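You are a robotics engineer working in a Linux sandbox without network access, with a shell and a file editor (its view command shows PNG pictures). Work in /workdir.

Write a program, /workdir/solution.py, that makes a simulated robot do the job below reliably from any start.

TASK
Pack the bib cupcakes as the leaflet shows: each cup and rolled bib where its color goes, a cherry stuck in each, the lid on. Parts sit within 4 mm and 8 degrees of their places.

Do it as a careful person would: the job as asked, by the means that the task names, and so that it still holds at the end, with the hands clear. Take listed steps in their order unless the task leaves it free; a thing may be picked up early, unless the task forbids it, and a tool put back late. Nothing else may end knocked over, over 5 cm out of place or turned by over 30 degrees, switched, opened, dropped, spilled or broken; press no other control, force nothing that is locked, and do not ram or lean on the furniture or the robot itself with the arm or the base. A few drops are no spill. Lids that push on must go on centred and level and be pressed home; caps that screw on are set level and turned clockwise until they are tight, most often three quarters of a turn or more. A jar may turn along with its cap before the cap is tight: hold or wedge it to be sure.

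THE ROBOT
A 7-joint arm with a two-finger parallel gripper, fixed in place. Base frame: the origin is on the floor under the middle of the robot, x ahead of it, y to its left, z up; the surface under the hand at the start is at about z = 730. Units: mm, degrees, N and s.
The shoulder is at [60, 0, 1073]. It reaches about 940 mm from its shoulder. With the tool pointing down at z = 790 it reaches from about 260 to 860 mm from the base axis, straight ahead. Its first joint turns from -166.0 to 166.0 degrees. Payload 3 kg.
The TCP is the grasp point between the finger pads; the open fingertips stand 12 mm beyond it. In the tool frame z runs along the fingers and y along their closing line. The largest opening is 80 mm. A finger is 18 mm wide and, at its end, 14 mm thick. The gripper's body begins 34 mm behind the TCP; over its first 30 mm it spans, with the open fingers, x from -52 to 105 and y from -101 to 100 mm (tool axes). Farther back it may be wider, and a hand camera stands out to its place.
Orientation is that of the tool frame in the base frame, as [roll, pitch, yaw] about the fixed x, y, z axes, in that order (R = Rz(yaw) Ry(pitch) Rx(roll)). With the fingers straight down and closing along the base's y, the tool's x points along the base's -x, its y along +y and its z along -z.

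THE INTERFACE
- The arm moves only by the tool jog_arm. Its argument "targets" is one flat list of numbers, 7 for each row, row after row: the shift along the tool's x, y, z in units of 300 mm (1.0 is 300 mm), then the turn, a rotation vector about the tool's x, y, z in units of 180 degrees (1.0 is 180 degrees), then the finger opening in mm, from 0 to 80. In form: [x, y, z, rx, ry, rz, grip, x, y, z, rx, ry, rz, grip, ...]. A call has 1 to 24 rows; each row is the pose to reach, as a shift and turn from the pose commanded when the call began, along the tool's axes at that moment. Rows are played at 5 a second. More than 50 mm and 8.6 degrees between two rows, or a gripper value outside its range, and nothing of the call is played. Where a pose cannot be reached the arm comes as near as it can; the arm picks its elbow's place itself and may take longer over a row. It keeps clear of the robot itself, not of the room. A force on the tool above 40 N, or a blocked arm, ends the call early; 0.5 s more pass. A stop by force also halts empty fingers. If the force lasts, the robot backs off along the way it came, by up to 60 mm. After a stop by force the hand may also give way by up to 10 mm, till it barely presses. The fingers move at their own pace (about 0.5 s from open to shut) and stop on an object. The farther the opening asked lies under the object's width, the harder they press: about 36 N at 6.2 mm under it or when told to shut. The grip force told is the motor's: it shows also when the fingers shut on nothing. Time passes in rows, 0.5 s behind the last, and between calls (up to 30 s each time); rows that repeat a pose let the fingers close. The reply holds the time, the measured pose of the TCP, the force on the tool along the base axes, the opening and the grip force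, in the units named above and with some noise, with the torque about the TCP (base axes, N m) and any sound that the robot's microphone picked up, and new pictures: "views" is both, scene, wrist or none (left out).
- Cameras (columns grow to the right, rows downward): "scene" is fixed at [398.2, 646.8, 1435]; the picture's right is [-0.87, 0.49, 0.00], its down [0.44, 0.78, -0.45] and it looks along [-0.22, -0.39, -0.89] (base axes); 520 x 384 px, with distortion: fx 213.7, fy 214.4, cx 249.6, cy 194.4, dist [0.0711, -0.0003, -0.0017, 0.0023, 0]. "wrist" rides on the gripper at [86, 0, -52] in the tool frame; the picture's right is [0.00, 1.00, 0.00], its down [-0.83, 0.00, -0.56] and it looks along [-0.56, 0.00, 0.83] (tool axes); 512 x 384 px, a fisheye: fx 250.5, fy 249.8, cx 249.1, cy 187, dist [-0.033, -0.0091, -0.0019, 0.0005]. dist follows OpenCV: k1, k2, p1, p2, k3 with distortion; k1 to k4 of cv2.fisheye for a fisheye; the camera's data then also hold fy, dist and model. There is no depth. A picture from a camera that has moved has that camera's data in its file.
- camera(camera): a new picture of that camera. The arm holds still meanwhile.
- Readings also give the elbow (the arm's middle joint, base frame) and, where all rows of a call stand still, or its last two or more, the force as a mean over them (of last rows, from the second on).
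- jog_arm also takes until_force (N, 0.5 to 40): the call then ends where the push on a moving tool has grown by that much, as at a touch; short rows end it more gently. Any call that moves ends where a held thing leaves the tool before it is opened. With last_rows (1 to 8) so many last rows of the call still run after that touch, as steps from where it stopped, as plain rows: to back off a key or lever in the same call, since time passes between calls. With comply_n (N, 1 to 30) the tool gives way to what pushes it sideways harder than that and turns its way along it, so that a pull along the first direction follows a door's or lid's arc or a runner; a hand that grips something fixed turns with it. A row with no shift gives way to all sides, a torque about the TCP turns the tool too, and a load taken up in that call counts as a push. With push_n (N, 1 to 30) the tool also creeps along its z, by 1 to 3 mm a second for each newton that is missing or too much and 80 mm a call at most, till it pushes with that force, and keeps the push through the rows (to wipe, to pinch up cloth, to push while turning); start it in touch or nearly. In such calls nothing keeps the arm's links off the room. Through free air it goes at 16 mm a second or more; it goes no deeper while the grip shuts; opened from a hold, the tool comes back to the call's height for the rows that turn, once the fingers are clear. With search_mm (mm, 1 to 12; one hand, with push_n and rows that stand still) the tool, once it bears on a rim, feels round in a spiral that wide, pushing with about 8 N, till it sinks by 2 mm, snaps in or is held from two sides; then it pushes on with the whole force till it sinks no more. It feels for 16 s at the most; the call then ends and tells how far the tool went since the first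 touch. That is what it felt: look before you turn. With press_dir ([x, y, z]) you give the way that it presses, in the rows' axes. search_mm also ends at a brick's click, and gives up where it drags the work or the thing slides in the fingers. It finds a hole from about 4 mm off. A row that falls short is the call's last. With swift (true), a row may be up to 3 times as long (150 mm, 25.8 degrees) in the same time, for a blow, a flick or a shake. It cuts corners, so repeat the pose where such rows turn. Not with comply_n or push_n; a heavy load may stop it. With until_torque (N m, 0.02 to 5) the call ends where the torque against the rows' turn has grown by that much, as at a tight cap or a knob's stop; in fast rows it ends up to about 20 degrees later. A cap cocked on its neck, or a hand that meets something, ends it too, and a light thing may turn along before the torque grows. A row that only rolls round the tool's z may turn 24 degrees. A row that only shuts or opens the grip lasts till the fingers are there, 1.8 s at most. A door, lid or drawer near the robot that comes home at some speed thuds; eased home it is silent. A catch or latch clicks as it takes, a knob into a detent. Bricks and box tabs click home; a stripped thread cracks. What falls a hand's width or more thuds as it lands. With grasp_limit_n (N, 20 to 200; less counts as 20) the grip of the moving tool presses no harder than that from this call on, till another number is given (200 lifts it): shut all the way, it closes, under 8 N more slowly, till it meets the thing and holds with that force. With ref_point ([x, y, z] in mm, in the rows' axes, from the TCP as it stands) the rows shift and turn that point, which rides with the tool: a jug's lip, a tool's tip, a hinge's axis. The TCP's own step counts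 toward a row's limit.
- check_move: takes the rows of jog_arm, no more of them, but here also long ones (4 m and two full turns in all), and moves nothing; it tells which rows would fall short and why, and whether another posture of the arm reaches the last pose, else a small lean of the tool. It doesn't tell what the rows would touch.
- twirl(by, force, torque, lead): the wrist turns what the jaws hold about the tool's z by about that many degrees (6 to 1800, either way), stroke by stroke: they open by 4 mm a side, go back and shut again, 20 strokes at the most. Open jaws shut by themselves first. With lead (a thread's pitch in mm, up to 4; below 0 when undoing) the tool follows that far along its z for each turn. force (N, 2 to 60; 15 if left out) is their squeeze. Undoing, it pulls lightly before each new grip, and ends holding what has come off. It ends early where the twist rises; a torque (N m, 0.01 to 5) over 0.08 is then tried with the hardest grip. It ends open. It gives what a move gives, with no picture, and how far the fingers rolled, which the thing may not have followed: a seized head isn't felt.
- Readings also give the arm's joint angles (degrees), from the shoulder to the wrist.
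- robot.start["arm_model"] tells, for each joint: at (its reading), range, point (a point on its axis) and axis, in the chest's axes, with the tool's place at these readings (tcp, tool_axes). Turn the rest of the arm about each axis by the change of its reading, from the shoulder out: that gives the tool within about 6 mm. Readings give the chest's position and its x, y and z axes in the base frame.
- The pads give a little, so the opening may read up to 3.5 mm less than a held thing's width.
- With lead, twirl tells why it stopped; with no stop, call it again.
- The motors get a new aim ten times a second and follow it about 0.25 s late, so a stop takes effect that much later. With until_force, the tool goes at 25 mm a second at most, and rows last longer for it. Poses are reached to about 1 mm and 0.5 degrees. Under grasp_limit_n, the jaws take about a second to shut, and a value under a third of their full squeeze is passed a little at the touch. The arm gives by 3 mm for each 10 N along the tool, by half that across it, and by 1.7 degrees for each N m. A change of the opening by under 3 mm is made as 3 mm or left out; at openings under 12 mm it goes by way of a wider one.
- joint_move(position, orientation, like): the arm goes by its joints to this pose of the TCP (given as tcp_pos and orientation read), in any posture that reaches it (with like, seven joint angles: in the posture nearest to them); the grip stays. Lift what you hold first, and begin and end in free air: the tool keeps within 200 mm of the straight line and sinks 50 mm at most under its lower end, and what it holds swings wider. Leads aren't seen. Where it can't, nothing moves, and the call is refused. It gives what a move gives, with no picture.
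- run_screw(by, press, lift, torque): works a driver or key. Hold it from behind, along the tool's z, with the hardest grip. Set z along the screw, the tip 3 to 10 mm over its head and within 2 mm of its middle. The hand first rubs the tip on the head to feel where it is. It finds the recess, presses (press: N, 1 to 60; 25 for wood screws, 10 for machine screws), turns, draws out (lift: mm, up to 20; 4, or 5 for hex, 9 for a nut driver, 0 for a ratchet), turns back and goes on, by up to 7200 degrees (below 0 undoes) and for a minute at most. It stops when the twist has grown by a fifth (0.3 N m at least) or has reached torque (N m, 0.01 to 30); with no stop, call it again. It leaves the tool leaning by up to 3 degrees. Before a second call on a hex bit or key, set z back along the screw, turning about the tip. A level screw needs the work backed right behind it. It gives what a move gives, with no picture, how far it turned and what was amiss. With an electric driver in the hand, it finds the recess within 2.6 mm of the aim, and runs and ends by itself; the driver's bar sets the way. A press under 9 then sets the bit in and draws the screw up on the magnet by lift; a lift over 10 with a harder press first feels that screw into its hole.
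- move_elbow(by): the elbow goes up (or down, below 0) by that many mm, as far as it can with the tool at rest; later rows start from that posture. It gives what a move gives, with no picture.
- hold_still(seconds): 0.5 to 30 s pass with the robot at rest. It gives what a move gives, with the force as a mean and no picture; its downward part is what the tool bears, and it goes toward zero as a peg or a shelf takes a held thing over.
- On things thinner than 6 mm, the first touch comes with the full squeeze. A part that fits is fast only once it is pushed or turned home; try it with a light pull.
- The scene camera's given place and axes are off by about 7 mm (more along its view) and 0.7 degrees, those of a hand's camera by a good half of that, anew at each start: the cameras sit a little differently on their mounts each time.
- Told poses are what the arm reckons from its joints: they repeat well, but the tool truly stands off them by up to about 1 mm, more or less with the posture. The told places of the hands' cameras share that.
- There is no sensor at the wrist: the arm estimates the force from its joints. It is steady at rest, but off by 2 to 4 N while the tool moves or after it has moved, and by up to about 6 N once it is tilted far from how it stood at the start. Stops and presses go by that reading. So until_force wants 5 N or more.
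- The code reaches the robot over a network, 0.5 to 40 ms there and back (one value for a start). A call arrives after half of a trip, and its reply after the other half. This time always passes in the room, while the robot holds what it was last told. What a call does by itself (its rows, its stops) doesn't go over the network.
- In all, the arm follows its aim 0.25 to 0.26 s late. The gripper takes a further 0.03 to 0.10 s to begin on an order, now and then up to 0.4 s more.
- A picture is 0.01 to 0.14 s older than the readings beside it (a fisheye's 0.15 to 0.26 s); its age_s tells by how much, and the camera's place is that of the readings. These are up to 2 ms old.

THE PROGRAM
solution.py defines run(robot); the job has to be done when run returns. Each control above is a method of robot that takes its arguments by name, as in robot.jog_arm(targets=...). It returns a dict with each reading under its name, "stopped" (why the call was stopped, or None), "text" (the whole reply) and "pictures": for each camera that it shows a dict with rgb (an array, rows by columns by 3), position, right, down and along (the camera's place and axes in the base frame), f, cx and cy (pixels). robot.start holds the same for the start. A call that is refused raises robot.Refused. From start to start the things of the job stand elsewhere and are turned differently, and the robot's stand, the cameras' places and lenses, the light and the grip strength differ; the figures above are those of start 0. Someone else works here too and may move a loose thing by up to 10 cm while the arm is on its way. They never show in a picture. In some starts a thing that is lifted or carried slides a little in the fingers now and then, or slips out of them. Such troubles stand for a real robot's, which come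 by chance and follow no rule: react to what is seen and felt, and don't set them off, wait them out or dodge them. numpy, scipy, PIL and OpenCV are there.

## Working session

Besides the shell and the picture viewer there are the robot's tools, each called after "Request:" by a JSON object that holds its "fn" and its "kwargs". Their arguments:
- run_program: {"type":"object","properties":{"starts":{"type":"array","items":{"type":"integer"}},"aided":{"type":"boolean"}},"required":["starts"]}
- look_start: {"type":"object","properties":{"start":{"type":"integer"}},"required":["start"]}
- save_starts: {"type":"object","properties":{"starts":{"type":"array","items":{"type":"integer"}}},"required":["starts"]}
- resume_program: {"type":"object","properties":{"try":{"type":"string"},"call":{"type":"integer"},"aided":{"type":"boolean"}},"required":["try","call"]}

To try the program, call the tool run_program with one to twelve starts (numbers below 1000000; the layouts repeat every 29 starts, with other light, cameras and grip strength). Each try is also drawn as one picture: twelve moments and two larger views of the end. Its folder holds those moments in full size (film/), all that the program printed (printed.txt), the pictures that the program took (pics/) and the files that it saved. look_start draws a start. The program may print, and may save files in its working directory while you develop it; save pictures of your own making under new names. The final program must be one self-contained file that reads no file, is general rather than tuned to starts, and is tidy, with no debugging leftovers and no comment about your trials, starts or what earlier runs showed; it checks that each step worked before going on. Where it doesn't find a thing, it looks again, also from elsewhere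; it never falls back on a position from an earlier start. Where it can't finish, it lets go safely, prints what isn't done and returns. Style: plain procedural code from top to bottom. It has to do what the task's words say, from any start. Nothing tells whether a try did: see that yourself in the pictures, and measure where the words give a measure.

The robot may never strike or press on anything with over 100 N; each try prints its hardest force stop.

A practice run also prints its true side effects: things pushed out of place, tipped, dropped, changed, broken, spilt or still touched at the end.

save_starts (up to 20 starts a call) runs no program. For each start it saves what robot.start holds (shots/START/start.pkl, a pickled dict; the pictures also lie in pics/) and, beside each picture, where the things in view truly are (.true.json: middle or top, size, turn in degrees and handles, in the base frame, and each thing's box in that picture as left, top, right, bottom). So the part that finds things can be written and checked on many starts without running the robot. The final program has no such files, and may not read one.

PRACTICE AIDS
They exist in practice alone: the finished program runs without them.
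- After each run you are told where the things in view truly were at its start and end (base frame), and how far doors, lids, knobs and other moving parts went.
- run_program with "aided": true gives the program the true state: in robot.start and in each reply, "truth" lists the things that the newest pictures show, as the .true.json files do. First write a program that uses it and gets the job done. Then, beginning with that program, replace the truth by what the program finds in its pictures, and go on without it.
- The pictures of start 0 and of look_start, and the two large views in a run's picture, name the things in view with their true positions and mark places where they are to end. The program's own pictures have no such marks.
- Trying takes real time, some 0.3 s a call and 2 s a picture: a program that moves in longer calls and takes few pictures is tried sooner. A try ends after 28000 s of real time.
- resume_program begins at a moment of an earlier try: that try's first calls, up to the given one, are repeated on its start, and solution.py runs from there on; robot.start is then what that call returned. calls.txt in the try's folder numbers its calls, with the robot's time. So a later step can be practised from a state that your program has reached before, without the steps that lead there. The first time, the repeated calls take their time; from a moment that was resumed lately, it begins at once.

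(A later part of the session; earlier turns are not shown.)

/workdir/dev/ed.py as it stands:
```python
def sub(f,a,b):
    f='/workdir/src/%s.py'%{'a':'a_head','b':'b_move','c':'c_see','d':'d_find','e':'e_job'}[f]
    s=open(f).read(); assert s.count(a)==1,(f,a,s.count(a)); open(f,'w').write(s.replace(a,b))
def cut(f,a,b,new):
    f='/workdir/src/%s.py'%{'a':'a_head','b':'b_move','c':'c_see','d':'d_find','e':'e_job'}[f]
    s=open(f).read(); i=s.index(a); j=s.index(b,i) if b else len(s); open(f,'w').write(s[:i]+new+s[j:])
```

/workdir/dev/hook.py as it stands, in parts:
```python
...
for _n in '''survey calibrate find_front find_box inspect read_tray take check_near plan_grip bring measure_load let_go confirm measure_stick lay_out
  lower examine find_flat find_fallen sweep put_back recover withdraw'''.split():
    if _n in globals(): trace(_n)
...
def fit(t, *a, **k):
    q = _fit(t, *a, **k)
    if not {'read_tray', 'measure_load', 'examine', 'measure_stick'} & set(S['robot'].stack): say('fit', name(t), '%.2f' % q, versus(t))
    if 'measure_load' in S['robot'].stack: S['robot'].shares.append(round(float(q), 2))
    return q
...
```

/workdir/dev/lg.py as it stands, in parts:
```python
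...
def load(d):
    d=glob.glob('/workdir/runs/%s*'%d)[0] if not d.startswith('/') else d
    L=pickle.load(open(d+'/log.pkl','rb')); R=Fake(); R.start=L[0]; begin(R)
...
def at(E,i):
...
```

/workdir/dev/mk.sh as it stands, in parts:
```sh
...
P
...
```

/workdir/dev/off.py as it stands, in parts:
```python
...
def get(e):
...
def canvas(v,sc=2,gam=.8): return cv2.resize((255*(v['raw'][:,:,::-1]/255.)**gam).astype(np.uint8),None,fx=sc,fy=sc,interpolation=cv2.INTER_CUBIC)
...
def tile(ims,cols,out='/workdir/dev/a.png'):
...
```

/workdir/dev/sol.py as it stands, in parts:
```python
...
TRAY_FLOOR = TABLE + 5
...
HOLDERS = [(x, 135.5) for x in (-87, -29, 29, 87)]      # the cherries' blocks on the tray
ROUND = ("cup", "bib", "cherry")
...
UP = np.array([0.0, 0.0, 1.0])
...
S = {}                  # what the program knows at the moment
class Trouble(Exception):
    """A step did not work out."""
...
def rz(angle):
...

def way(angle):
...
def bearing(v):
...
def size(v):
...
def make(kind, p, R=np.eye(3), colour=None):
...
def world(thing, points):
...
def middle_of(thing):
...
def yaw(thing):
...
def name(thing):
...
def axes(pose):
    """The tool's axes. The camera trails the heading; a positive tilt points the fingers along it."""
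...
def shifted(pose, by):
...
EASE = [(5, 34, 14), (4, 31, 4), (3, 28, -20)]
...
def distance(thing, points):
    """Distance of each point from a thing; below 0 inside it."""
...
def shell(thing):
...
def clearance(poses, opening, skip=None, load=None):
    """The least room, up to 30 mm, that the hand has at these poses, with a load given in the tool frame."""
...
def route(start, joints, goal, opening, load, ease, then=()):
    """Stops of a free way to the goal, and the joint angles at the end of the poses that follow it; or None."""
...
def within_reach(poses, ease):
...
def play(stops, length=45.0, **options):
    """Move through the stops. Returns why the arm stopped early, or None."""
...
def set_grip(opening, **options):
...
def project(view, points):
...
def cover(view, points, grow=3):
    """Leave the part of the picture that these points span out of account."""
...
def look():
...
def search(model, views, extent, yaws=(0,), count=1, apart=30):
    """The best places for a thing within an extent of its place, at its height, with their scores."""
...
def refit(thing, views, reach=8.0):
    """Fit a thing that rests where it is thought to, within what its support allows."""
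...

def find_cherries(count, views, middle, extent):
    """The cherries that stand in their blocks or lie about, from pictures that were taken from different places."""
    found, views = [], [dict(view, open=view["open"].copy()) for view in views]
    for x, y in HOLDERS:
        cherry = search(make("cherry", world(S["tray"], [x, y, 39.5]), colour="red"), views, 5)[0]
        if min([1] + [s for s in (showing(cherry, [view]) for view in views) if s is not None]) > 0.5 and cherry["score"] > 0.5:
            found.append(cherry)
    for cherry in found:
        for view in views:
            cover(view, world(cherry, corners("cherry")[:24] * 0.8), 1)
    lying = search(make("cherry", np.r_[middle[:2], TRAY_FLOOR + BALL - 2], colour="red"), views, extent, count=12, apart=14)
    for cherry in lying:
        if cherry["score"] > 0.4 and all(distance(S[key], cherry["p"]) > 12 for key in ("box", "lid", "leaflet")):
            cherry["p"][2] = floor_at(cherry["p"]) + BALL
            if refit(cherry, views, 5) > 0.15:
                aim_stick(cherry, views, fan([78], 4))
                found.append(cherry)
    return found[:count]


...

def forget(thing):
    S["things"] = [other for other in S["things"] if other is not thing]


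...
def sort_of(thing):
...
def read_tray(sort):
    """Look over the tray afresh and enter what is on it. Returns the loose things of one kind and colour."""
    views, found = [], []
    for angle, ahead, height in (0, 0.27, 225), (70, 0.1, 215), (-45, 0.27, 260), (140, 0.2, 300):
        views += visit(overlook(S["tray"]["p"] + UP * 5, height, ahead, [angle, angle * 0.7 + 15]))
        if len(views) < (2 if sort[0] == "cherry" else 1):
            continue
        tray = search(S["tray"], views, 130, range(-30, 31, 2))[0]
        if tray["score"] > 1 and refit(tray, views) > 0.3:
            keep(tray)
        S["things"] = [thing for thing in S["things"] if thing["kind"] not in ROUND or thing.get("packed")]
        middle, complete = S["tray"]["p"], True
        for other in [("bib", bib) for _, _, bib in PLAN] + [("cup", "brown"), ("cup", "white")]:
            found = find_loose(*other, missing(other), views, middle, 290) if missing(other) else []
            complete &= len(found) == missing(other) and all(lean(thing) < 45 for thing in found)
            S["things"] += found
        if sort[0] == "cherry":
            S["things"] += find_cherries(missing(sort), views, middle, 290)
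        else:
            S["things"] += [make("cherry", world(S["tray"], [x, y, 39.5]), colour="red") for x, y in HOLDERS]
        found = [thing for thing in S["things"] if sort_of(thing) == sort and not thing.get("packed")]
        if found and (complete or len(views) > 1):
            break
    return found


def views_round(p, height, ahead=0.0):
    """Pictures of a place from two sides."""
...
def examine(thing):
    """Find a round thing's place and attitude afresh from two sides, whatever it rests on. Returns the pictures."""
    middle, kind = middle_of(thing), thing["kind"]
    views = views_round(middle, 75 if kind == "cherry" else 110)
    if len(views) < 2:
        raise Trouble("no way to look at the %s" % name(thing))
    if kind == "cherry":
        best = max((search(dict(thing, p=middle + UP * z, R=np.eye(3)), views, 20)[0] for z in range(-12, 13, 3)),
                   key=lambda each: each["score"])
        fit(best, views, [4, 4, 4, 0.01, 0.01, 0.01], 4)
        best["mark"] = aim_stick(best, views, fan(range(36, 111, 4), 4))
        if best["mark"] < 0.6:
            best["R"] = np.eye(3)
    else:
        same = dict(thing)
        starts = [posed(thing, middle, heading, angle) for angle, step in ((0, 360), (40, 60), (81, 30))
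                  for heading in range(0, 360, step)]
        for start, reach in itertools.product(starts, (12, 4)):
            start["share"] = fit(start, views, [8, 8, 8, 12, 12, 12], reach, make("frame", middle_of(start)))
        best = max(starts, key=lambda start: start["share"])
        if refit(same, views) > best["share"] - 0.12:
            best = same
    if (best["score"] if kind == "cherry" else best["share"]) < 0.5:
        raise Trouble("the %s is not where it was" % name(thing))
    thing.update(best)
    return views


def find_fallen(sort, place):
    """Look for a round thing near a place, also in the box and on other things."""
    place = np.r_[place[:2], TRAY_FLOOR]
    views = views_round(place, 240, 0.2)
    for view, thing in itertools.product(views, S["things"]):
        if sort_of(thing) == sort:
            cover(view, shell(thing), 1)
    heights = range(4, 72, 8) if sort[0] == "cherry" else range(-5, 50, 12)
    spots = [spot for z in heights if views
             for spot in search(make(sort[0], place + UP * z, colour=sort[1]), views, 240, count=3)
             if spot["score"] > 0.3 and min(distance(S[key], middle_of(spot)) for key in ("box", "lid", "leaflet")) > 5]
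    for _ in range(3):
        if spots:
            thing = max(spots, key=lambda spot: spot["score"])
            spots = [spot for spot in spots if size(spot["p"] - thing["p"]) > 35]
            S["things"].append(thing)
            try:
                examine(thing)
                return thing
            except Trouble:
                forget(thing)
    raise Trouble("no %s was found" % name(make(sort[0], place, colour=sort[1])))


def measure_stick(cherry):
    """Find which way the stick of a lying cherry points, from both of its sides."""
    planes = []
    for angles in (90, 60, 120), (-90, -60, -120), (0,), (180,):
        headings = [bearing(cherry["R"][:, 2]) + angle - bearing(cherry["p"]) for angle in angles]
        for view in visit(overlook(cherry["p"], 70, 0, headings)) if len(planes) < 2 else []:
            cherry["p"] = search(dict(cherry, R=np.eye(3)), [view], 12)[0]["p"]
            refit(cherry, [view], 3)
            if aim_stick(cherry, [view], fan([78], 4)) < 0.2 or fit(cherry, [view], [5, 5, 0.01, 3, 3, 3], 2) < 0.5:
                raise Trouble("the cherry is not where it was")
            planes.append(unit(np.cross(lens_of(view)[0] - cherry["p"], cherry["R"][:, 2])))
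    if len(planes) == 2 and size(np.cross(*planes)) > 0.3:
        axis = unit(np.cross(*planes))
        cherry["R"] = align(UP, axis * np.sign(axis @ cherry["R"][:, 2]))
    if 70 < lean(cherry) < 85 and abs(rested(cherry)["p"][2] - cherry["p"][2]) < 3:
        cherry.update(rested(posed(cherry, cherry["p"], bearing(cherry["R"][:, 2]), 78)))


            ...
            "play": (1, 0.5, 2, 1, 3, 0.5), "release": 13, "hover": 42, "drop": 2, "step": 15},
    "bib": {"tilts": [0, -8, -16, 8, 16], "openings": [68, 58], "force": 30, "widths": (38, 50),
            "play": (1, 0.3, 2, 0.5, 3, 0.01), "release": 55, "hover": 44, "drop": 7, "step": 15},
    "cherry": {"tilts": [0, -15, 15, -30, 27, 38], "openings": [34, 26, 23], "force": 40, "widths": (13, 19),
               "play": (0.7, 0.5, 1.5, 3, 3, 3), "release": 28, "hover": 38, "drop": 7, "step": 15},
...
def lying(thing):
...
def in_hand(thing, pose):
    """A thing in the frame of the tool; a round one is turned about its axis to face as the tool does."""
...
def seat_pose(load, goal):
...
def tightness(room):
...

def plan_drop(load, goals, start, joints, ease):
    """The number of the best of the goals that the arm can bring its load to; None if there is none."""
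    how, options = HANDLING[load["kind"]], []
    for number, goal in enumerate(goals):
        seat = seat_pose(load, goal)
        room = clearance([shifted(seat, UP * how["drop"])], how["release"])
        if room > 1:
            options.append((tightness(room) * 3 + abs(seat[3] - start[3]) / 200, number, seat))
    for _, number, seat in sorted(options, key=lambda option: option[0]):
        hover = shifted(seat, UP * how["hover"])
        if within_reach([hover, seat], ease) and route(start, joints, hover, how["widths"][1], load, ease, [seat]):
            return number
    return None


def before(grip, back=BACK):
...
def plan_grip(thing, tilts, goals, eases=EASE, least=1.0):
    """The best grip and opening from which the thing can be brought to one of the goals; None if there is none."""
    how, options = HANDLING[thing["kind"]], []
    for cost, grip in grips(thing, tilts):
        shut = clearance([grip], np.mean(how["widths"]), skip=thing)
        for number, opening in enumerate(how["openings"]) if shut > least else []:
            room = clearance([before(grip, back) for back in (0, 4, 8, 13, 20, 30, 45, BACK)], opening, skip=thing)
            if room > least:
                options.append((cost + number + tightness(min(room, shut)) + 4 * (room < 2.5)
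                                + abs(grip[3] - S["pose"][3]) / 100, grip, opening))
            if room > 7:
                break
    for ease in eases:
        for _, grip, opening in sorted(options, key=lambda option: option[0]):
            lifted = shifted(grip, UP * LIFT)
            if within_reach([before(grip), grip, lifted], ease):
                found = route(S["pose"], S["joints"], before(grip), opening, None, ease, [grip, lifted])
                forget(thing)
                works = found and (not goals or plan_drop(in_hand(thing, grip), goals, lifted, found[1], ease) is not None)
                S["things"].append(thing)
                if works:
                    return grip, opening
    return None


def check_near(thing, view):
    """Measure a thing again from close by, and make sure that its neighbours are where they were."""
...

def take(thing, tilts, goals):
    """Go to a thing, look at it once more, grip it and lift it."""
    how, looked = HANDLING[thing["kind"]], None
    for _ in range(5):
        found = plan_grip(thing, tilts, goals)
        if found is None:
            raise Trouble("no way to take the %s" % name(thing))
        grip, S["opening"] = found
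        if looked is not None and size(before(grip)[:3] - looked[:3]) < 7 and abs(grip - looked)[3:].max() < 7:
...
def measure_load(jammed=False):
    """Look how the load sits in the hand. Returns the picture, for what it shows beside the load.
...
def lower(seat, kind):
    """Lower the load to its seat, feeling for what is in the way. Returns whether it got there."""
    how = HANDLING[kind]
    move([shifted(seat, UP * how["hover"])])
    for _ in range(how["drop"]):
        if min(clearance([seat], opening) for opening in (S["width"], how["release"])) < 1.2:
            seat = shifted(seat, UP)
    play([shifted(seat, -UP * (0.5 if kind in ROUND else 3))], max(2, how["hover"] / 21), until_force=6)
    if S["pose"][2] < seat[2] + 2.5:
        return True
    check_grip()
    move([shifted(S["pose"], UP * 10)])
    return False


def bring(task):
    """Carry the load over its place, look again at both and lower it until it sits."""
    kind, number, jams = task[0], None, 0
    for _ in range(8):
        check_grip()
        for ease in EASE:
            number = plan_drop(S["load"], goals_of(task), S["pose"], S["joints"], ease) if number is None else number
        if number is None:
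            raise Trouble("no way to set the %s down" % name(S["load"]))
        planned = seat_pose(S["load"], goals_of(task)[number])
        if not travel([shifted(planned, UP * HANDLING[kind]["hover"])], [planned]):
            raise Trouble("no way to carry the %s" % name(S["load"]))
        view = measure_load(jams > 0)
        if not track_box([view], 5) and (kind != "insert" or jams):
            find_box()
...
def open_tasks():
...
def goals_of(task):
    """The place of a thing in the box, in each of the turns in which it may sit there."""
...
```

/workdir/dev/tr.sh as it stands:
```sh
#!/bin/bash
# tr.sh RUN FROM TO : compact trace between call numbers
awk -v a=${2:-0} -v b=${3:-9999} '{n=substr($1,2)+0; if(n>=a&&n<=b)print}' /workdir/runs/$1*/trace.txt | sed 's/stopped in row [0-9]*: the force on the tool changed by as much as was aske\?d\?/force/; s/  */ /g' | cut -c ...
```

View /workdir/dev/a.png

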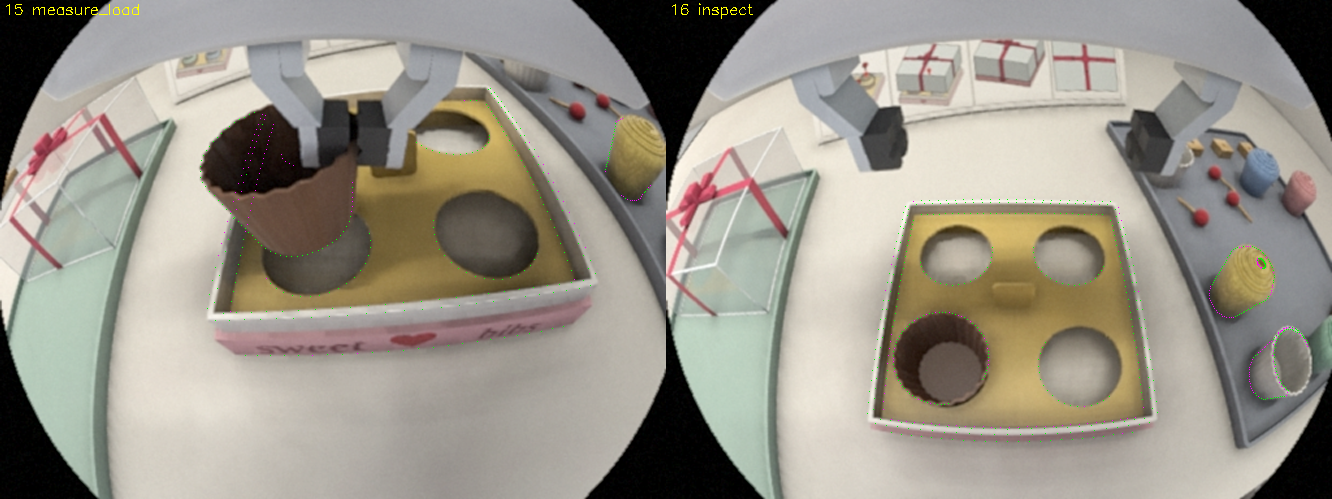

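```bash
cd /workdir/dev; cat > cr.py <<'E'
# cr.py run cols half scale x y z pics... : crops round a place
from lg import *
E=load(sys.argv[1]); h=int(sys.argv[3]); sc=float(sys.argv[4]); P=np.array(list(map(float,sys.argv[5:8]))); ims=[]
for i in map(int,sys.argv[8:]):
    v=at(E,i); im=canvas(v,sc); u=project(v,P)*sc
    im=cv2.getRectSubPix(im,(int(2*h*sc),)*2,(float(u[0]),float(u[1])))[::-1,::-1].copy()
    cv2.putText(im,'%d %s'%(i,v['tag'].split('/')[-1]),(3,14),0,.5,(0,255,255),1); ims.append(im)
tile(ims,int(sys.argv[2]))
E
python - <<'E'
from lg import *
E=load('029_start174')
for i in (64,95,99):
    v=at(E,i); print([(x['centre'],x['yaw'],x['tilt']) for x in v['truth'] if 'cherry' in x['name'] and x['tilt']>45], [(t['p'],bearing(t['R'][:,2])) for t in S['things'] if t['kind']=='cherry' and not t.get('packed')], S['tray']['p'], yaw(S['tray']))
print([(x['name'],x['centre'],x['yaw']) for e in E for x in e.get('truth',[]) if x['name']=='bib tray'][::8])
E
```

```text
[([848.0, 408.0, 745.0], -37.0, 97)] [(array([687.1, 236.4, 743.8]), np.float64(95.05617977528087)), (array([840. , 398.3, 743.8]), np.float64(-2.022471910112372))] [640.1 356.3 730. ] -44.194410711582144
[([848.0, 408.0, 745.0], -37.0, 97)] [(array([839.9, 398. , 743.8]), np.float64(-135.5056179775281))] [640.2 356.6 730. ] -44.2560923864725
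[([848.0, 408.0, 745.0], -37.0, 97)] [(array([841. , 399.2, 743.8]), np.float64(-127.41573033707867))] [640.4 356.4 730. ] -44.16220747023431
[('bib tray', [626.0, 343.0, 739.0], -45.0), ('bib tray', [626.0, 343.0, 739.0], -45.0), ('bib tray', [626.0, 343.0, 739.0], -45.0), ('bib tray', [626.0, 343.0, 739.0], -45.0), ('bib tray', [626.0, 343.0, 739.0], -45.0), ('bib tray', [626.0, 343.0, 739.0], -45.0), ('bib tray', [626.0, 343.0, 739.0], -45.0), ('bib tray', [640.0, 355.0, 739.0], -44.0), ('bib tray', [640.0, 355.0, 739.0], -44.0), ('bib tray', [640.0, 355.0, 739.0], -44.0), ('bib tray', [640.0, 355.0, 739.0], -44.0), ('bib tray', [640.0, 355.0, 739.0], -44.0), ('bib tray', [640.0, 355.0, 739.0], -44.0), ('bib tray', [640.0, 355.0, 739.0], -44.0), ('bib tray', [640.0, 355.0, 739.0], -44.0), ('bib tray', [640.0, 355.0, 739.0], -44.0), ('bib tray', [640.0, 355.0, 739.0], -44.0)]
```

```bash
cd /workdir/dev; python - <<'E'
from lg import *
E=load('029_start174'); last=None
for i,e in enumerate(E):
    T=sorted([(x['centre'],x['tilt']) for x in e.get('truth',[]) if 'cherry' in x['name'] and x['tilt']>45]); tr=[x['centre'] for x in e.get('truth',[]) if x['name']=='bib tray']
    if T!=last and len(T)==2 and i<70: print(i,e['n'],e['tag'],T,tr); last=T
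E
python cr.py 029_start174 4 60 3 846 405 744 62 64 65 68 69 95 99 100
```

```text
0 0  [([710.0, 325.0, 741.0], 78), ([750.0, 338.0, 741.0], 78)] []
58 223 measure_load [([718.0, 332.0, 801.0], 86), ([756.0, 345.0, 812.0], 96)] [[634.0, 351.0, 788.0]]
62 236 read_tray [([686.0, 223.0, 745.0], 96), ([848.0, 408.0, 745.0], 97)] [[640.0, 355.0, 739.0]]
```

View /workdir/dev/a.png

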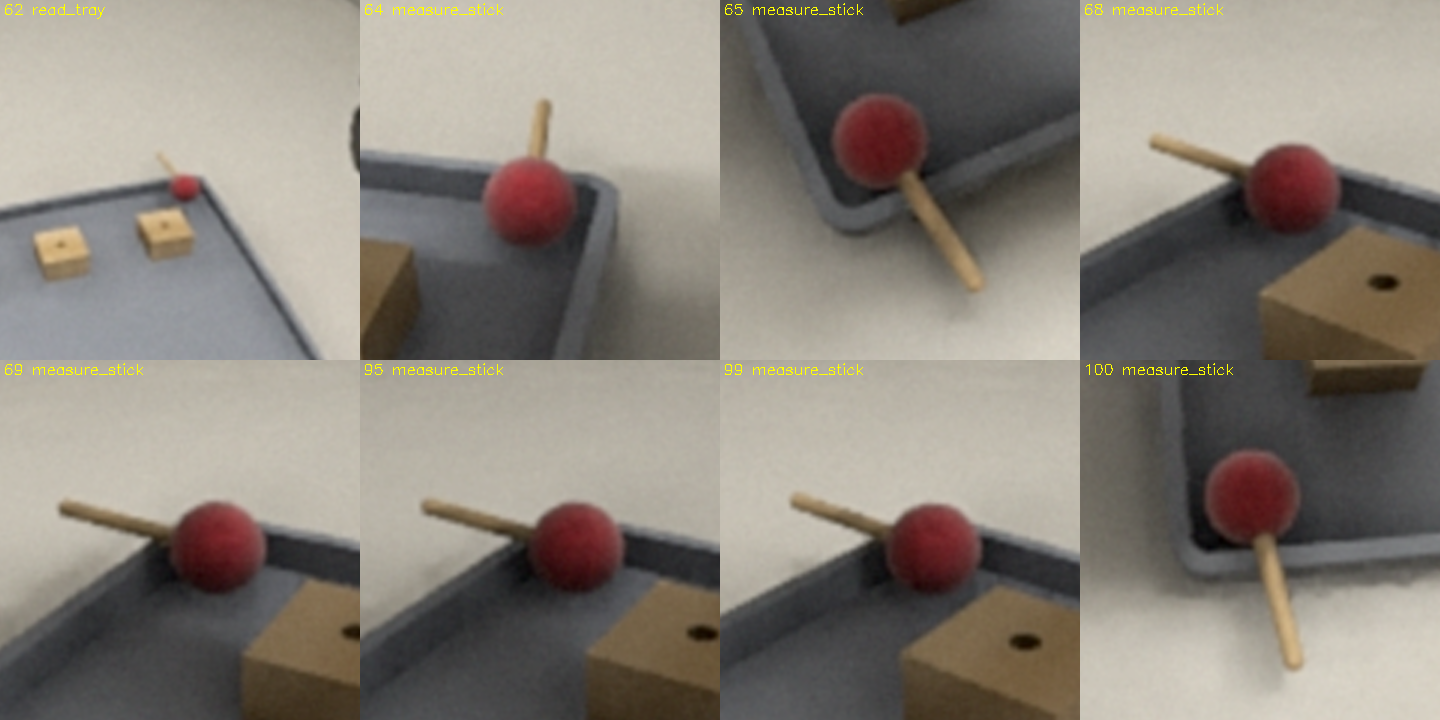

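```bash
cd /workdir/dev; python - <<'E'
from lg import *
L=pickle.load(open('/workdir/runs/029_start174/log.pkl','rb'))
for e in L[194:200]+L[216:228]:
    print(e['n'],e['call'],e['tag'],e['kw'],e.get('tcp_pos'),e.get('orientation'),e.get('wrist_force'),e.get('moment'),e.get('gripper_width'),e.get('grasp_force'),e['text'], e.get('stopped'))
E
./tr.sh 029_start174 192 226 150 | grep -v 'fit box'; python lg.py 029_start174 3 1 0 57 58 59
```

```text
194 camera take {'camera': 'wrist'} None None None None None None [] None
195 jog_arm take {} [661.4, 499.6, 833.1] [-179.9, -0.1, -75.1] [-1.1, 0.8, -1.5] [0.01, 0.01, 0.02] 34.1 0.1 [] None
196 jog_arm take {'until_force': 6} [662.1, 500.6, 771.6] [-179.9, -0.1, -75.1] [-1.7, 0.0, -0.1] [-0.08, -0.24, 0.03] 34.1 0.1 [] None
197 jog_arm take {'grasp_limit_n': 40} [661.7, 500.8, 771.6] [180.0, 0.3, -75.1] [-1.7, -0.3, 0.2] [-0.08, -0.15, 0.04] 15.8 40.0 [] None
198 jog_arm take {} [661.8, 501.2, 787.6] [180.0, 0.3, -75.1] [-0.8, 0.7, -1.2] [-0.09, -0.18, -0.01] 15.8 40.1 [] None
199 jog_arm take {} [661.5, 500.3, 856.8] [179.8, -0.2, -74.6] [-1.4, -1.0, -0.5] [0.23, 0.07, -0.04] 15.8 40.0 [] None
216 jog_arm take {} [748.5, 402.9, 832.3] [-179.8, 14.9, -74.6] [-3.4, 2.1, -1.9] [-0.09, -0.31, -0.12] 34.1 0.0 [] None
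217 camera take {'camera': 'wrist'} None None None None None None [] None
218 jog_arm take {} [747.1, 402.8, 831.3] [-179.9, 15.4, -75.2] [-2.6, 1.8, -2.1] [0.15, -0.26, -0.22] 34.1 0.1 [] None
219 jog_arm take {'until_force': 6} [743.7, 417.7, 771.6] [-179.8, 14.9, -75.1] [-2.0, -2.2, -1.8] [0.39, -0.07, -0.08] 34.1 0.0 [] None
220 jog_arm take {'grasp_limit_n': 40} [744.5, 417.8, 772.1] [179.9, 14.8, -75.2] [0.3, -1.6, 0.2] [0.37, -0.08, -0.12] 15.8 39.8 [] None
221 jog_arm take {} [744.4, 417.6, 787.3] [179.9, 14.7, -75.2] [-0.8, -2.8, -4.9] [0.25, -0.02, -0.13] 15.8 39.7 [] None
222 jog_arm take {} [743.3, 418.7, 856.9] [-179.9, 14.8, -74.7] [0.5, -0.9, -4.7] [0.35, -0.14, -0.1] 15.8 39.7 [] None
223 camera measure_load {'camera': 'wrist'} None None None None None None [] None
224 jog_arm bring {} [425.6, 548.1, 846.2] [-163.6, 11.2, -101.8] [-1.8, 0.1, 0.0] [0.18, -0.18, -0.01] 15.8 40.0 [] None
225 camera bring/measure_load {'camera': 'wrist'} None None None None None None [] None
226 jog_arm bring/lower {} [427.1, 548.8, 845.4] [173.5, 8.0, -104.5] [-1.5, 0.7, -1.9] [0.1, 0.0, -0.15] 15.8 40.0 [] None
227 jog_arm bring/lower {'until_force': 6} [426.8, 548.2, 808.0] [173.5, 7.9, -104.0] [-1.0, -0.1, 0.0] [0.11, 0.0, 0.06] 15.8 39.7 [] None
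c192 p49 : tray [('cherry', 0.89), ('cherry', 0.91), ('cherry*', 0.35), ('cherry*', 0.36)]
c194 p50 take/check_near: fit cherry 0.86 err [ 0.6 0.1 -0.2] lean 0.0/3
c199 p50 : took cherry pose [662. 500. 857. 105. -0. 0.] w 15.8 j [ 34. 60. 10. 56. -10. 64. -62.]
c200 p51 : load [ 0.6 -0.3 2. ] [-0.0, -0.08, -1.0] w 15.8 err [-0. -0.6 0.1] lean 4.6/5 1.0 1.0 1
c202 p52 bring: load [ 0.6 -0.7 1.1] [0.0, -0.1, -1.0] w 15.8 err [-0.2 -0.6 1.1] lean 1.1/1 0.88 0.88 1
c202 p52 bring: fit green bib 1.00 err [-0. 1.1 0.8] lean 0.0/0
c204 p52 bring: seated pose [427.1 466.3 806.2 106.3 -0.2 -5.4] dz 1.5 j [ 44. 31. 8. 120. -17. 26. -41.]
c211 p54 confirm: examine cherry [429.2 464.8 803.5] err [ 0.2 -0.2 -0.2] lean 0.0/4 {'score': 0.94, 'share': 0.86, 'mark': 0.38}
c215 p56 : tray [('cherry', 0.9), ('cherry*', 0.43), ('cherry*', 0.36)]
c217 p57 take/check_near: fit cherry 0.78 err [ 0.5 0. -0.2] lean 0.0/3
c222 p57 : took cherry pose [743. 419. 857. 105. 15. -0.] w 15.8 j [ 25. 63. 6. 53. 10. 61. -82.]
c223 p58 : load [ 0.1 -0.1 3.3] [-0.19, -0.28, -0.94] w 15.8 err [-4.4 -1.8 1.5] lean 16.6/10 0.35 0.58 37
c225 p59 bring: load [-0.1 -0.5 3.6] [-0.14, 0.11, -0.98] w 15.8 err [0.1 1. 0.3] lean 22.9/23 0.33 0.96 15
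c225 p59 bring: fit blue bib 1.00 err [-0.2 1.2 0.4] lean 0.0/0
```

View /workdir/dev/a.png

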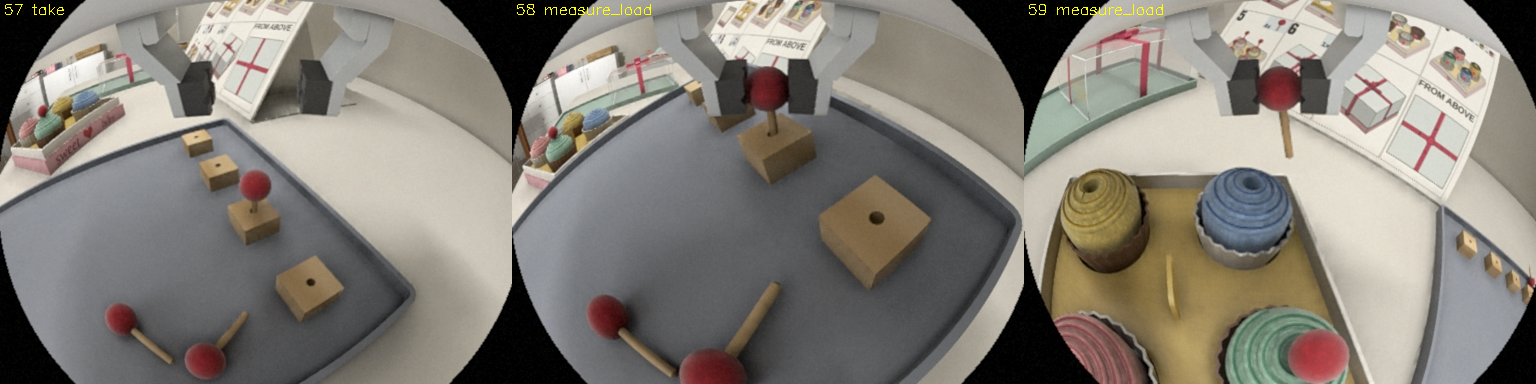

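```bash
cd /workdir/dev; cat > q23.py <<'E'
from lg import *
for run in sys.argv[1:]:
    E=load(run)
    for i,e in enumerate(E):
        if e['tag']=='take':
            v=at(E,i); t=min(S['things'],key=lambda t:size(middle_of(t)-S['pose'][:3]-62*axes(S['pose'])[:,2]))
            if t['kind']=='cherry' and not lying(t):
                check_near(t,v); tray=dict(S['tray']); q=refit(tray,[v],4)
                H=world(tray,[[x,y,39.5] for x,y in HOLDERS]); h=H[size(H-t['p']).argmin()]
                up=dict(S['tray'],p=S['tray']['p']+UP*16); q2=refit(up,[v],4)
                print(run,i,'tray %.2f raised %.2f'%(q,q2),'ball-hole (tool)',((t['p']-h)@rz(S['pose'][3]))[:2])
E
python q23.py 029_start174 029_start175 029_start177 029_start183; cat > q24.py <<'E'
from lg import *
E=load('029_start175'); v=at(E,62)
import sol; sol.look=lambda: v
task=open_tasks()[0]
for k in range(2):
    print(S['load']['p'],S['load']['R'][:,2].round(2).tolist(),S['joints'])
    for g in goals_of(task):
        seat=seat_pose(S['load'],g); r=clearance([shifted(seat,UP*7)],28)
        if r>-1: print(seat.round(),'%.1f'%r,[int(within_reach([shifted(seat,UP*38),seat],e)) for e in EASE],[int(bool(route(S['pose'],S['joints'],shifted(seat,UP*38),19,S['load'],e,[seat]))) for e in EASE])
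    measure_load()
E
python q24.py
```

```text
029_start174 50 tray 0.73 raised 0.40 ball-hole (tool) [-2.9 -1.2]
029_start174 57 tray 1.00 raised 0.00 ball-hole (tool) [-2.8 -1.3]
029_start175 52 tray 0.74 raised 0.23 ball-hole (tool) [-0.6 -0.7]
029_start177 46 tray 0.81 raised 0.00 ball-hole (tool) [-0.4 -0.1]
029_start183 47 tray 0.94 raised 0.00 ball-hole (tool) [-1.4 -1.4]
029_start183 54 tray 0.82 raised 0.32 ball-hole (tool) [-2.4 -1.3]
029_start183 55 tray 0.97 raised 0.00 ball-hole (tool) [-3.  -1.3]
029_start183 62 tray 0.78 raised 0.23 ball-hole (tool) [-0.8 -0.5]
[-4.9  0.   5.9] [-0.8, -0.01, -0.6] [ 27.4  41.2 -10.8 100.4 -61.4  26.3 -74.8]
[461. 493. 803. 158.  53.  -0.] -1.0 [1, 1, 1] [1, 1, 1]
[461. 495. 803. 173.  53.  -0.] 1.1 [1, 1, 1] [1, 1, 1]
[461. 497. 803. 188.  53.  -0.] 0.8 [1, 1, 1] [1, 1, 1]
[461. 499. 803. 203.  53.  -0.] 4.4 [0, 0, 0] [0, 0, 0]
[460. 500. 803. 218.  53.  -0.] 4.4 [0, 0, 0] [0, 0, 0]
[458. 502. 803. 233.  53.  -0.] 4.4 [0, 0, 0] [0, 0, 0]
[457. 503. 803. 248.  53.  -0.] 4.4 [0, 0, 0] [0, 0, 0]
[455. 503. 803. 263.  53.  -0.] 4.4 [0, 0, 0] [0, 0, 0]
[453. 503. 803. -82.  53.  -0.] 4.4 [0, 0, 0] [0, 0, 0]
[451. 503. 803. -67.  53.  -0.] 1.9 [0, 0, 0] [0, 0, 0]
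[449. 502. 803. -52.  53.  -0.] -0.7 [0, 0, 0] [0, 0, 0]
[448. 500. 803. -37.  53.  -0.] -0.7 [0, 0, 0] [0, 1, 1]
[447. 498. 803. -22.  53.  -0.] 4.4 [0, 0, 0] [0, 0, 1]
[446. 496. 803.  -7.  53.  -0.] 4.4 [0, 0, 0] [0, 0, 1]
[446. 494. 803.   8.  53.  -0.] -0.5 [0, 0, 0] [0, 0, 1]
[-4.9 -0.3  5.8] [-0.8, -0.03, -0.6] [ 27.4  41.2 -10.8 100.4 -61.4  26.3 -74.8]
[461. 494. 803. 173.  53.  -2.] 0.3 [1, 1, 1] [1, 1, 1]
[461. 498. 803. 203.  53.  -2.] 3.9 [0, 0, 0] [0, 0, 0]
[460. 500. 803. 218.  53.  -2.] 3.9 [0, 0, 0] [0, 0, 0]
[459. 501. 803. 233.  53.  -2.] 3.9 [0, 0, 0] [0, 0, 0]
[457. 502. 803. 248.  53.  -2.] 3.9 [0, 0, 0] [0, 0, 0]
[455. 503. 803. 263.  53.  -2.] 3.9 [0, 0, 0] [0, 0, 0]
[453. 503. 803. -82.  53.  -2.] 3.9 [0, 0, 0] [0, 0, 0]
[451. 503. 803. -67.  53.  -2.] 2.1 [0, 0, 0] [0, 0, 0]
[449. 502. 803. -52.  53.  -2.] -0.8 [0, 0, 0] [0, 0, 0]
[448. 500. 803. -37.  53.  -2.] -0.5 [0, 0, 0] [0, 1, 1]
[447. 499. 803. -22.  53.  -2.] 3.9 [0, 0, 0] [0, 1, 1]
[446. 497. 803.  -7.  53.  -2.] 3.9 [0, 0, 0] [0, 1, 1]
[446. 495. 803.   8.  53.  -2.] -0.8 [0, 0, 0] [0, 0, 1]
```

```bash
cd /workdir/dev; python - <<'E'
from ed import *
sub('e','def plan_drop(load, goals, start, joints, ease):','def plan_drop(load, goals, start, joints, ease, least):')
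sub('e','''        if room > 1:
            options.append((tightness(room) * 3''','''        if room > least:
            options.append((tightness(room) * 3''')
sub('e','plan_drop(in_hand(thing, grip), goals, lifted, found[1], ease) is not None','plan_drop(in_hand(thing, grip), goals, lifted, found[1], ease, 2) is not None')
sub('e','S["joints"], ease) if number is None else number','S["joints"], ease, 0.5) if number is None else number')
sub('e','''    play([shifted(seat, -UP * (0.5 if kind in ROUND else 3))], max(2, how["hover"] / 21), until_force=6)
    if S["pose"][2] < seat[2] + 2.5:''','''    beyond = {"insert": 3, "lid": 3, "cup": -1.3}.get(kind, 0)
    play([shifted(seat, -UP * beyond)], max(2, how["hover"] / 21), until_force=6)
    if S["pose"][2] < seat[2] + 3:''')
sub('e','''        raise Trouble("the %s is not where it was" % name(thing))
    for other in S["things"]:''','''        raise Trouble("the %s is not where it was" % name(thing))
    thing["in block"] = thing["kind"] == "cherry" and size(blocks() - thing["p"]).min() < 8 and not lying(thing)
    if thing["in block"] and refit(S["tray"], [view], 4) > 0.5:
        thing["p"] = blocks()[size(blocks() - thing["p"]).argmin()]     # gripped off its hole, the stick would bind
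    for other in S["things"]:''')
sub('e','''    forget(thing)
    S["load"], S["taken"], S["lost"] = in_hand''','''    if thing["in block"] and lifts_tray():
        play([grip], 2)
        set_grip(found[1])
        play([before(grip)])
        raise Trouble("the cherry binds in its block")
    forget(thing)
    S["load"], S["taken"], S["lost"] = in_hand''')
sub('e','''def take(thing''','''def lifts_tray():
    """Draw a gripped cherry a little way out of its block, and see whether the tray comes along."""
    tray = S["tray"]
    play([shifted(S["pose"], UP * 10)], 2.5)
    return tray["share"] > 0.5 and fit(dict(tray), [look()], [1, 1, 0.01, 0.01, 0.01, 0.3], 2.5) < 0.4 * tray["share"]


def take(thing''')
sub('d','''def find_cherries''','''def blocks():
    """Where the balls of the cherries are when they stand straight in their blocks."""
    return world(S["tray"], [[x, y, 39.5] for x, y in HOLDERS])


def find_cherries''')
sub('d','''    for x, y in HOLDERS:
        cherry = search(make("cherry", world(S["tray"], [x, y, 39.5]), colour="red"), views, 5)[0]''','''    for place in blocks():
        cherry = search(make("cherry", place, colour="red"), views, 5)[0]''')
sub('d','''[make("cherry", world(S["tray"], [x, y, 39.5]), colour="red") for x, y in HOLDERS]''','''[make("cherry", place, colour="red") for place in blocks()]''')
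cut('d','def find_fallen','def measure_stick','''def spots_near(sort, place):
    """Where two pictures of a place seem to show a round thing: on the table, on the tray or in the box."""
    views = views_round(place, 240, 0.2)
    for view, thing in itertools.product(views, S["things"]):
        if sort_of(thing) == sort:
            cover(view, shell(thing), 1)
    low, step, high = (6, 8, 72) if sort[0] == "cherry" else (-2, 12, 50)
    areas = [(place + UP * low, 240)]
    if size(S["box"]["p"] - place) < 260:
        areas += [(np.r_[S["box"]["p"][:2], TRAY_FLOOR + z], 85) for z in range(low + step, high, step)]
    spots = [spot for middle, extent in areas if views
             for spot in search(make(sort[0], middle, colour=sort[1]), views, extent, count=4)
             if spot["score"] > 0.35 and min(distance(S[key], middle_of(spot)) for key in ("box", "lid", "leaflet")) > 3]
    spots.sort(key=lambda spot: -spot["score"])
    return [spot for i, spot in enumerate(spots) if all(size(spot["p"] - other["p"]) > 35 for other in spots[:i])]


def find_fallen(sort, place):
    """Look for a round thing near a place, and then farther and farther from it."""
    place = np.r_[place[:2], TRAY_FLOOR]
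    others = [way(bearing(S["box"]["p"]) + angle) * reach + UP * TRAY_FLOOR
              for reach, angles in ((430, (-80, -40, 0, 40, 80)), (760, (-65, -39, -13, 13, 39, 65))) for angle in angles]
    for middle in [place] + sorted((p for p in others if size(p - place) > 120), key=lambda p: size(p - place)):
        for thing in spots_near(sort, middle)[:3]:
            S["things"].append(thing)
            try:
                examine(thing)
                return thing
            except Trouble:
                forget(thing)
    raise Trouble("no %s was found" % name(make(sort[0], place, colour=sort[1])))


''')
sub('d','''    if (best["score"] if kind == "cherry" else best["share"]) < 0.5:''','''    if best["score"] < 0.7 if kind == "cherry" else best["share"] < 0.5:''')
E
sed -i 's/^  lower examine find_flat/  lifts_tray spots_near lower examine find_flat/; s/^        if fname == .sweep.: say/        if fname == "spots_near": say("spots", a[1], [(t["p"].round().tolist(), round(float(t["score"]), 2)) for t in r])\n&/' hook.py
./mk.sh resume 029_start177 191
```

```text
1786 solution.py
```

Request:
{"fn": "resume_program", "kwargs": {"try": "runs/029_start177", "call": 191, "aided": true}}

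```text
start 177: the program crashed; ended at 395 s after 0 calls; force stops 0; side effects: none; picture: runs/030_start177/film.png
truly, at the start (base frame, mm): cupcake box middle [332.0, 527.0, 748.0], turned 40.0 degrees; card insert middle [88.0, 643.0, 759.0], turned -50.0 degrees; clear lid middle [237.0, 766.0, 783.0], turned -50.0 degrees; baking cup middle [401.0, 306.0, 754.0], turned -45.0 degrees; rolled bib middle [596.0, 361.0, 763.0], turned 45.0 degrees; felt cherry pick middle [590.0, 500.0, 757.0], turned -45.0 degrees; baking cup middle [571.0, 233.0, 754.0], turned -120.0 degrees; rolled bib middle [467.0, 373.0, 763.0], turned 25.0 degrees; felt cherry pick middle [631.0, 458.0, 757.0], turned -45.0 degrees; baking cup middle [526.0, 314.0, 754.0], turned -45.0 degrees; rolled bib middle [460.0, 247.0, 763.0], turned 95.0 degrees; felt cherry pick middle [672.0, 418.0, 757.0], turned -45.0 degrees; baking cup middle [522.0, 445.0, 754.0], turned -14.0 degrees; rolled bib middle [638.0, 279.0, 763.0], turned -62.0 degrees; felt cherry pick middle [662.0, 341.0, 741.0], turned 123.0 degrees; bib tray middle [555.0, 343.0, 739.0], turned -45.0 degrees
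truly, at the end (base frame, mm): cupcake box middle [332.0, 526.0, 748.0], turned 40.0 degrees; card insert middle [333.0, 527.0, 758.0], turned -140.0 degrees; clear lid middle [237.0, 766.0, 783.0], turned -50.0 degrees; baking cup middle [275.0, 532.0, 753.0], turned -95.0 degrees; rolled bib middle [274.0, 531.0, 765.0], turned 38.0 degrees; felt cherry pick middle [590.0, 499.0, 757.0], turned -45.0 degrees; baking cup middle [327.0, 470.0, 753.0], turned -52.0 degrees; rolled bib middle [337.0, 585.0, 765.0], turned 20.0 degrees; felt cherry pick middle [404.0, 832.0, 756.0], turned 179.0 degrees; baking cup middle [338.0, 584.0, 753.0], turned -50.0 degrees; rolled bib middle [326.0, 469.0, 765.0], turned 91.0 degrees; felt cherry pick middle [672.0, 417.0, 757.0], turned -45.0 degrees; baking cup middle [391.0, 522.0, 753.0], turned -13.0 degrees; rolled bib middle [390.0, 521.0, 765.0], turned -75.0 degrees; felt cherry pick middle [662.0, 340.0, 741.0], turned 123.0 degrees; bib tray middle [555.0, 343.0, 739.0], turned -45.0 degrees
Traceback (most recent call last):
  File "solution.py", line 1783, in run
    R = Rec(robot); S['robot'] = R
  File "solution.py", line 1712, in __init__
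    s.truth = robot.start.get('truth', []); s.add('start', {}, robot.start); s.out = open('trace.txt', 'w')
                                            ~~~~~^^^^^^^^^^^^^^^^^^^^^^^^^^
  File "solution.py", line 1723, in add
    if rep.get('stopped'): say('STOP', rep['stopped'][:70], np.array(rep['tcp_pos']), 'F', np.array(rep['wrist_force']), 'w', rep['gripper_width'])
                           ~~~^^^^^^^^^^^^^^^^^^^^^^^^^^^^^^^^^^^^^^^^^^^^^^^^^^^^^^^^^^^^^^^^^^^^^^^^^^^^^^^^^^^^^^^^^^^^^^^^^^^^^^^^^^^^^^^^^^^^^
  File "solution.py", line 1732, in say
    R = S['robot']; print('c%d p%d %s:' % (R.n, R.pic, '/'.join(R.stack[-2:])), *a, file=R.out, flush=True)
        ~^^^^^^^^^
KeyError: 'robot'
```

```bash
cd /workdir/dev; python - <<'E'
from ed import *
sub('e','"openings": [34, 26, 23], "force": 40','"openings": [34, 26, 23], "force": 20')
sub('e','"openings": [68, 58], "force": 30','"openings": [68, 58], "force": 24')
s=open('hook.py').read().replace("if rep.get('stopped'): say","if s.n and rep.get('stopped'): say"); open('hook.py','w').write(s)
E
./mk.sh resume 029_start177 191
```

```text
1786 solution.py
```

Request:
{"fn": "resume_program", "kwargs": {"try": "runs/029_start177", "call": 191, "aided": true}}

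```text
start 177: the program ran to its end; ended at 1562 s after 632 calls; force stops 4, the hardest at 192 N; side effects: none; picture: runs/031_start177/film.png
truly, at the start (base frame, mm): cupcake box middle [332.0, 527.0, 748.0], turned 40.0 degrees; card insert middle [88.0, 643.0, 759.0], turned -50.0 degrees; clear lid middle [237.0, 766.0, 783.0], turned -50.0 degrees; baking cup middle [401.0, 306.0, 754.0], turned -45.0 degrees; rolled bib middle [596.0, 361.0, 763.0], turned 45.0 degrees; felt cherry pick middle [590.0, 500.0, 757.0], turned -45.0 degrees; baking cup middle [571.0, 233.0, 754.0], turned -120.0 degrees; rolled bib middle [467.0, 373.0, 763.0], turned 25.0 degrees; felt cherry pick middle [631.0, 458.0, 757.0], turned -45.0 degrees; baking cup middle [526.0, 314.0, 754.0], turned -45.0 degrees; rolled bib middle [460.0, 247.0, 763.0], turned 95.0 degrees; felt cherry pick middle [672.0, 418.0, 757.0], turned -45.0 degrees; baking cup middle [522.0, 445.0, 754.0], turned -14.0 degrees; rolled bib middle [638.0, 279.0, 763.0], turned -62.0 degrees; felt cherry pick middle [662.0, 341.0, 741.0], turned 123.0 degrees; bib tray middle [555.0, 343.0, 739.0], turned -45.0 degrees
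truly, at the end (base frame, mm): cupcake box middle [332.0, 525.0, 748.0], turned 40.0 degrees; card insert middle [332.0, 524.0, 758.0], turned -140.0 degrees; clear lid middle [237.0, 766.0, 783.0], turned -50.0 degrees; baking cup middle [275.0, 530.0, 753.0], turned -96.0 degrees; rolled bib middle [274.0, 529.0, 765.0], turned 38.0 degrees; felt cherry pick middle [275.0, 529.0, 791.0], turned -46.0 degrees; baking cup middle [327.0, 468.0, 753.0], turned -52.0 degrees; rolled bib middle [337.0, 578.0, 765.0], turned 22.0 degrees; felt cherry pick middle [326.0, 466.0, 791.0], turned -49.0 degrees; baking cup middle [337.0, 579.0, 753.0], turned -46.0 degrees; rolled bib middle [326.0, 467.0, 765.0], turned 91.0 degrees; felt cherry pick middle [390.0, 517.0, 791.0], turned -49.0 degrees; baking cup middle [390.0, 519.0, 753.0], turned -13.0 degrees; rolled bib middle [389.0, 518.0, 765.0], turned -75.0 degrees; felt cherry pick middle [515.0, 289.0, 741.0], turned -20.0 degrees; lid tray middle [164.0, 706.0, 736.0], turned -50.0 degrees
Trouble: the cherry is not where it was.
Trouble: the cherry does not go into its place.
Trouble: the cherry does not go into its place.
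Trouble: the cherry does not go into its place.
Trouble: the arm stopped: stopped in row 18: the force on the tool passed its limit at 151 N (the readings are from after the stop); the commanded pose is now the measured one.
Trouble: the arm stopped: stopped in row 18: the force on the tool passed its limit at 166 N (the readings are from after the stop); the commanded pose is now the measured one.
Trouble: the cherry does not go into its place.
Trouble: the cherry does not go into its place.
Trouble: the cherry does not go into its place.
Trouble: the cherry does not go into its place.
Trouble: the arm stopped: stopped in row 18: the force on the tool passed its limit at 192 N (the readings are from after the stop); the commanded pose is now the measured one.
Trouble: the arm stopped: stopped in row 18: the force on the tool passed its limit at 162 N (the readings are from after the stop); the commanded pose is now the measured one.
Not done: the cherry at (40.5, 40.5) in the box.
Not done: the lid at (0, 0) in the box.
```

```bash
cd /workdir/dev; ./tr.sh 031 0 999 165 | grep -v 'fit box\|find_flat\|: elbow\|confirm: fit' > /tmp/t; grep -n 'TROUBLE\|passed' /tmp/t | cut -c1-150 | head -12; sed -n '1,14p' /tmp/t
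```

```text
37:c97 p28 examine: TROUBLE the cherry is not where it was
75:c158 p42 bring: TROUBLE the cherry does not go into its place
113:c228 p56 bring: TROUBLE the cherry does not go into its place
146:c270 p64 bring: TROUBLE the cherry does not go into its place
154:c308 p76 find_fallen/spots_near: STOP stopped in row 18: the force on the tool passed its limit at 151 N (th [663. -61.7 975.2] F [-0.6 -0.5 -0.7]
155:c308 p76 find_fallen/spots_near: TROUBLE the arm stopped: stopped in row 18: the force on the tool passed its limit at 151 N (the readings are fro
162:c337 p88 find_fallen/spots_near: STOP stopped in row 18: the force on the tool passed its limit at 166 N (th [664.3 -60.5 976.2] F [-2.1 0.4 0.2] 
163:c337 p88 find_fallen/spots_near: TROUBLE the arm stopped: stopped in row 18: the force on the tool passed its limit at 166 N (the readings are fro
201:c405 p106 bring: TROUBLE the cherry does not go into its place
234:c447 p114 bring: TROUBLE the cherry does not go into its place
272:c516 p128 bring: TROUBLE the cherry does not go into its place
305:c558 p136 bring: TROUBLE the cherry does not go into its place
c2 p1 bring: load [0.7 0.7 0.9] [0.0, -0.03, -1.0] w 16.2 err [-1. 1.1 0.8] lean 0.3/2 0.94 0.94 1
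c2 p1 bring: fit green bib 1.00 err [-0.1 0.7 1.4] lean 0.0/0
c4 p1 bring: seated pose [326.4 469.8 805.9 100. -0.1 -2.3] dz 1.3 j [ 66. 25. -5. 130. 1. 24. -39.]
c11 p3 confirm: examine cherry [326.2 468.1 804.6] err [0.2 0.1 0.9] lean 0.0/4 {'score': 0.93, 'share': 0.86, 'mark': 0.52}
c16 p5 : tray [('cherry', 0.89), ('cherry', 0.91), ('cherry*', 0.34)]
c18 p6 take/check_near: fit cherry 0.83 err [ 0.8 1.7 -0.2] lean 0.0/3
c18 p6 take/check_near: fit tray 0.82 err [-0.4 3. 0. ] yaw -0.1 lean 0.0/0
c23 p7 take/lifts_tray: fit tray 0.75 err [-0.4 3.1 0. ] yaw -0.1 lean 0.0/0
c25 p7 : took cherry pose [672. 420. 857. 105. 0. 0.] w 16.2 j [ 36. 49. -2. 76. 2. 55. -72.]
c26 p8 : load [-3. 0.4 6.2] [-0.05, -0.02, -1.0] w 16.2 err [-1.8 6.5 -3.1] lean 3.0/3 0.43 0.88 7
c28 p9 bring: load [-3. 0.2 6.9] [-0.05, 0.0, -1.0] w 16.2 err [-1.1 7. -4.4] lean 1.6/5 0.75 0.75 1
c28 p9 bring: fit blue bib 1.00 err [-0.2 1.1 1.4] lean 0.0/0
c30 p9 bring/lower: STOP force [391.2 519. 829.6] F [ 0.3 -1.3 1.1] w 16.2
c31 p9 bring: JAM pose [391. 519. 839. 99.8 2.6 -0.1] dz 28.6 j [ 57. 30. 0. 114. 3. 34. -45.]
```

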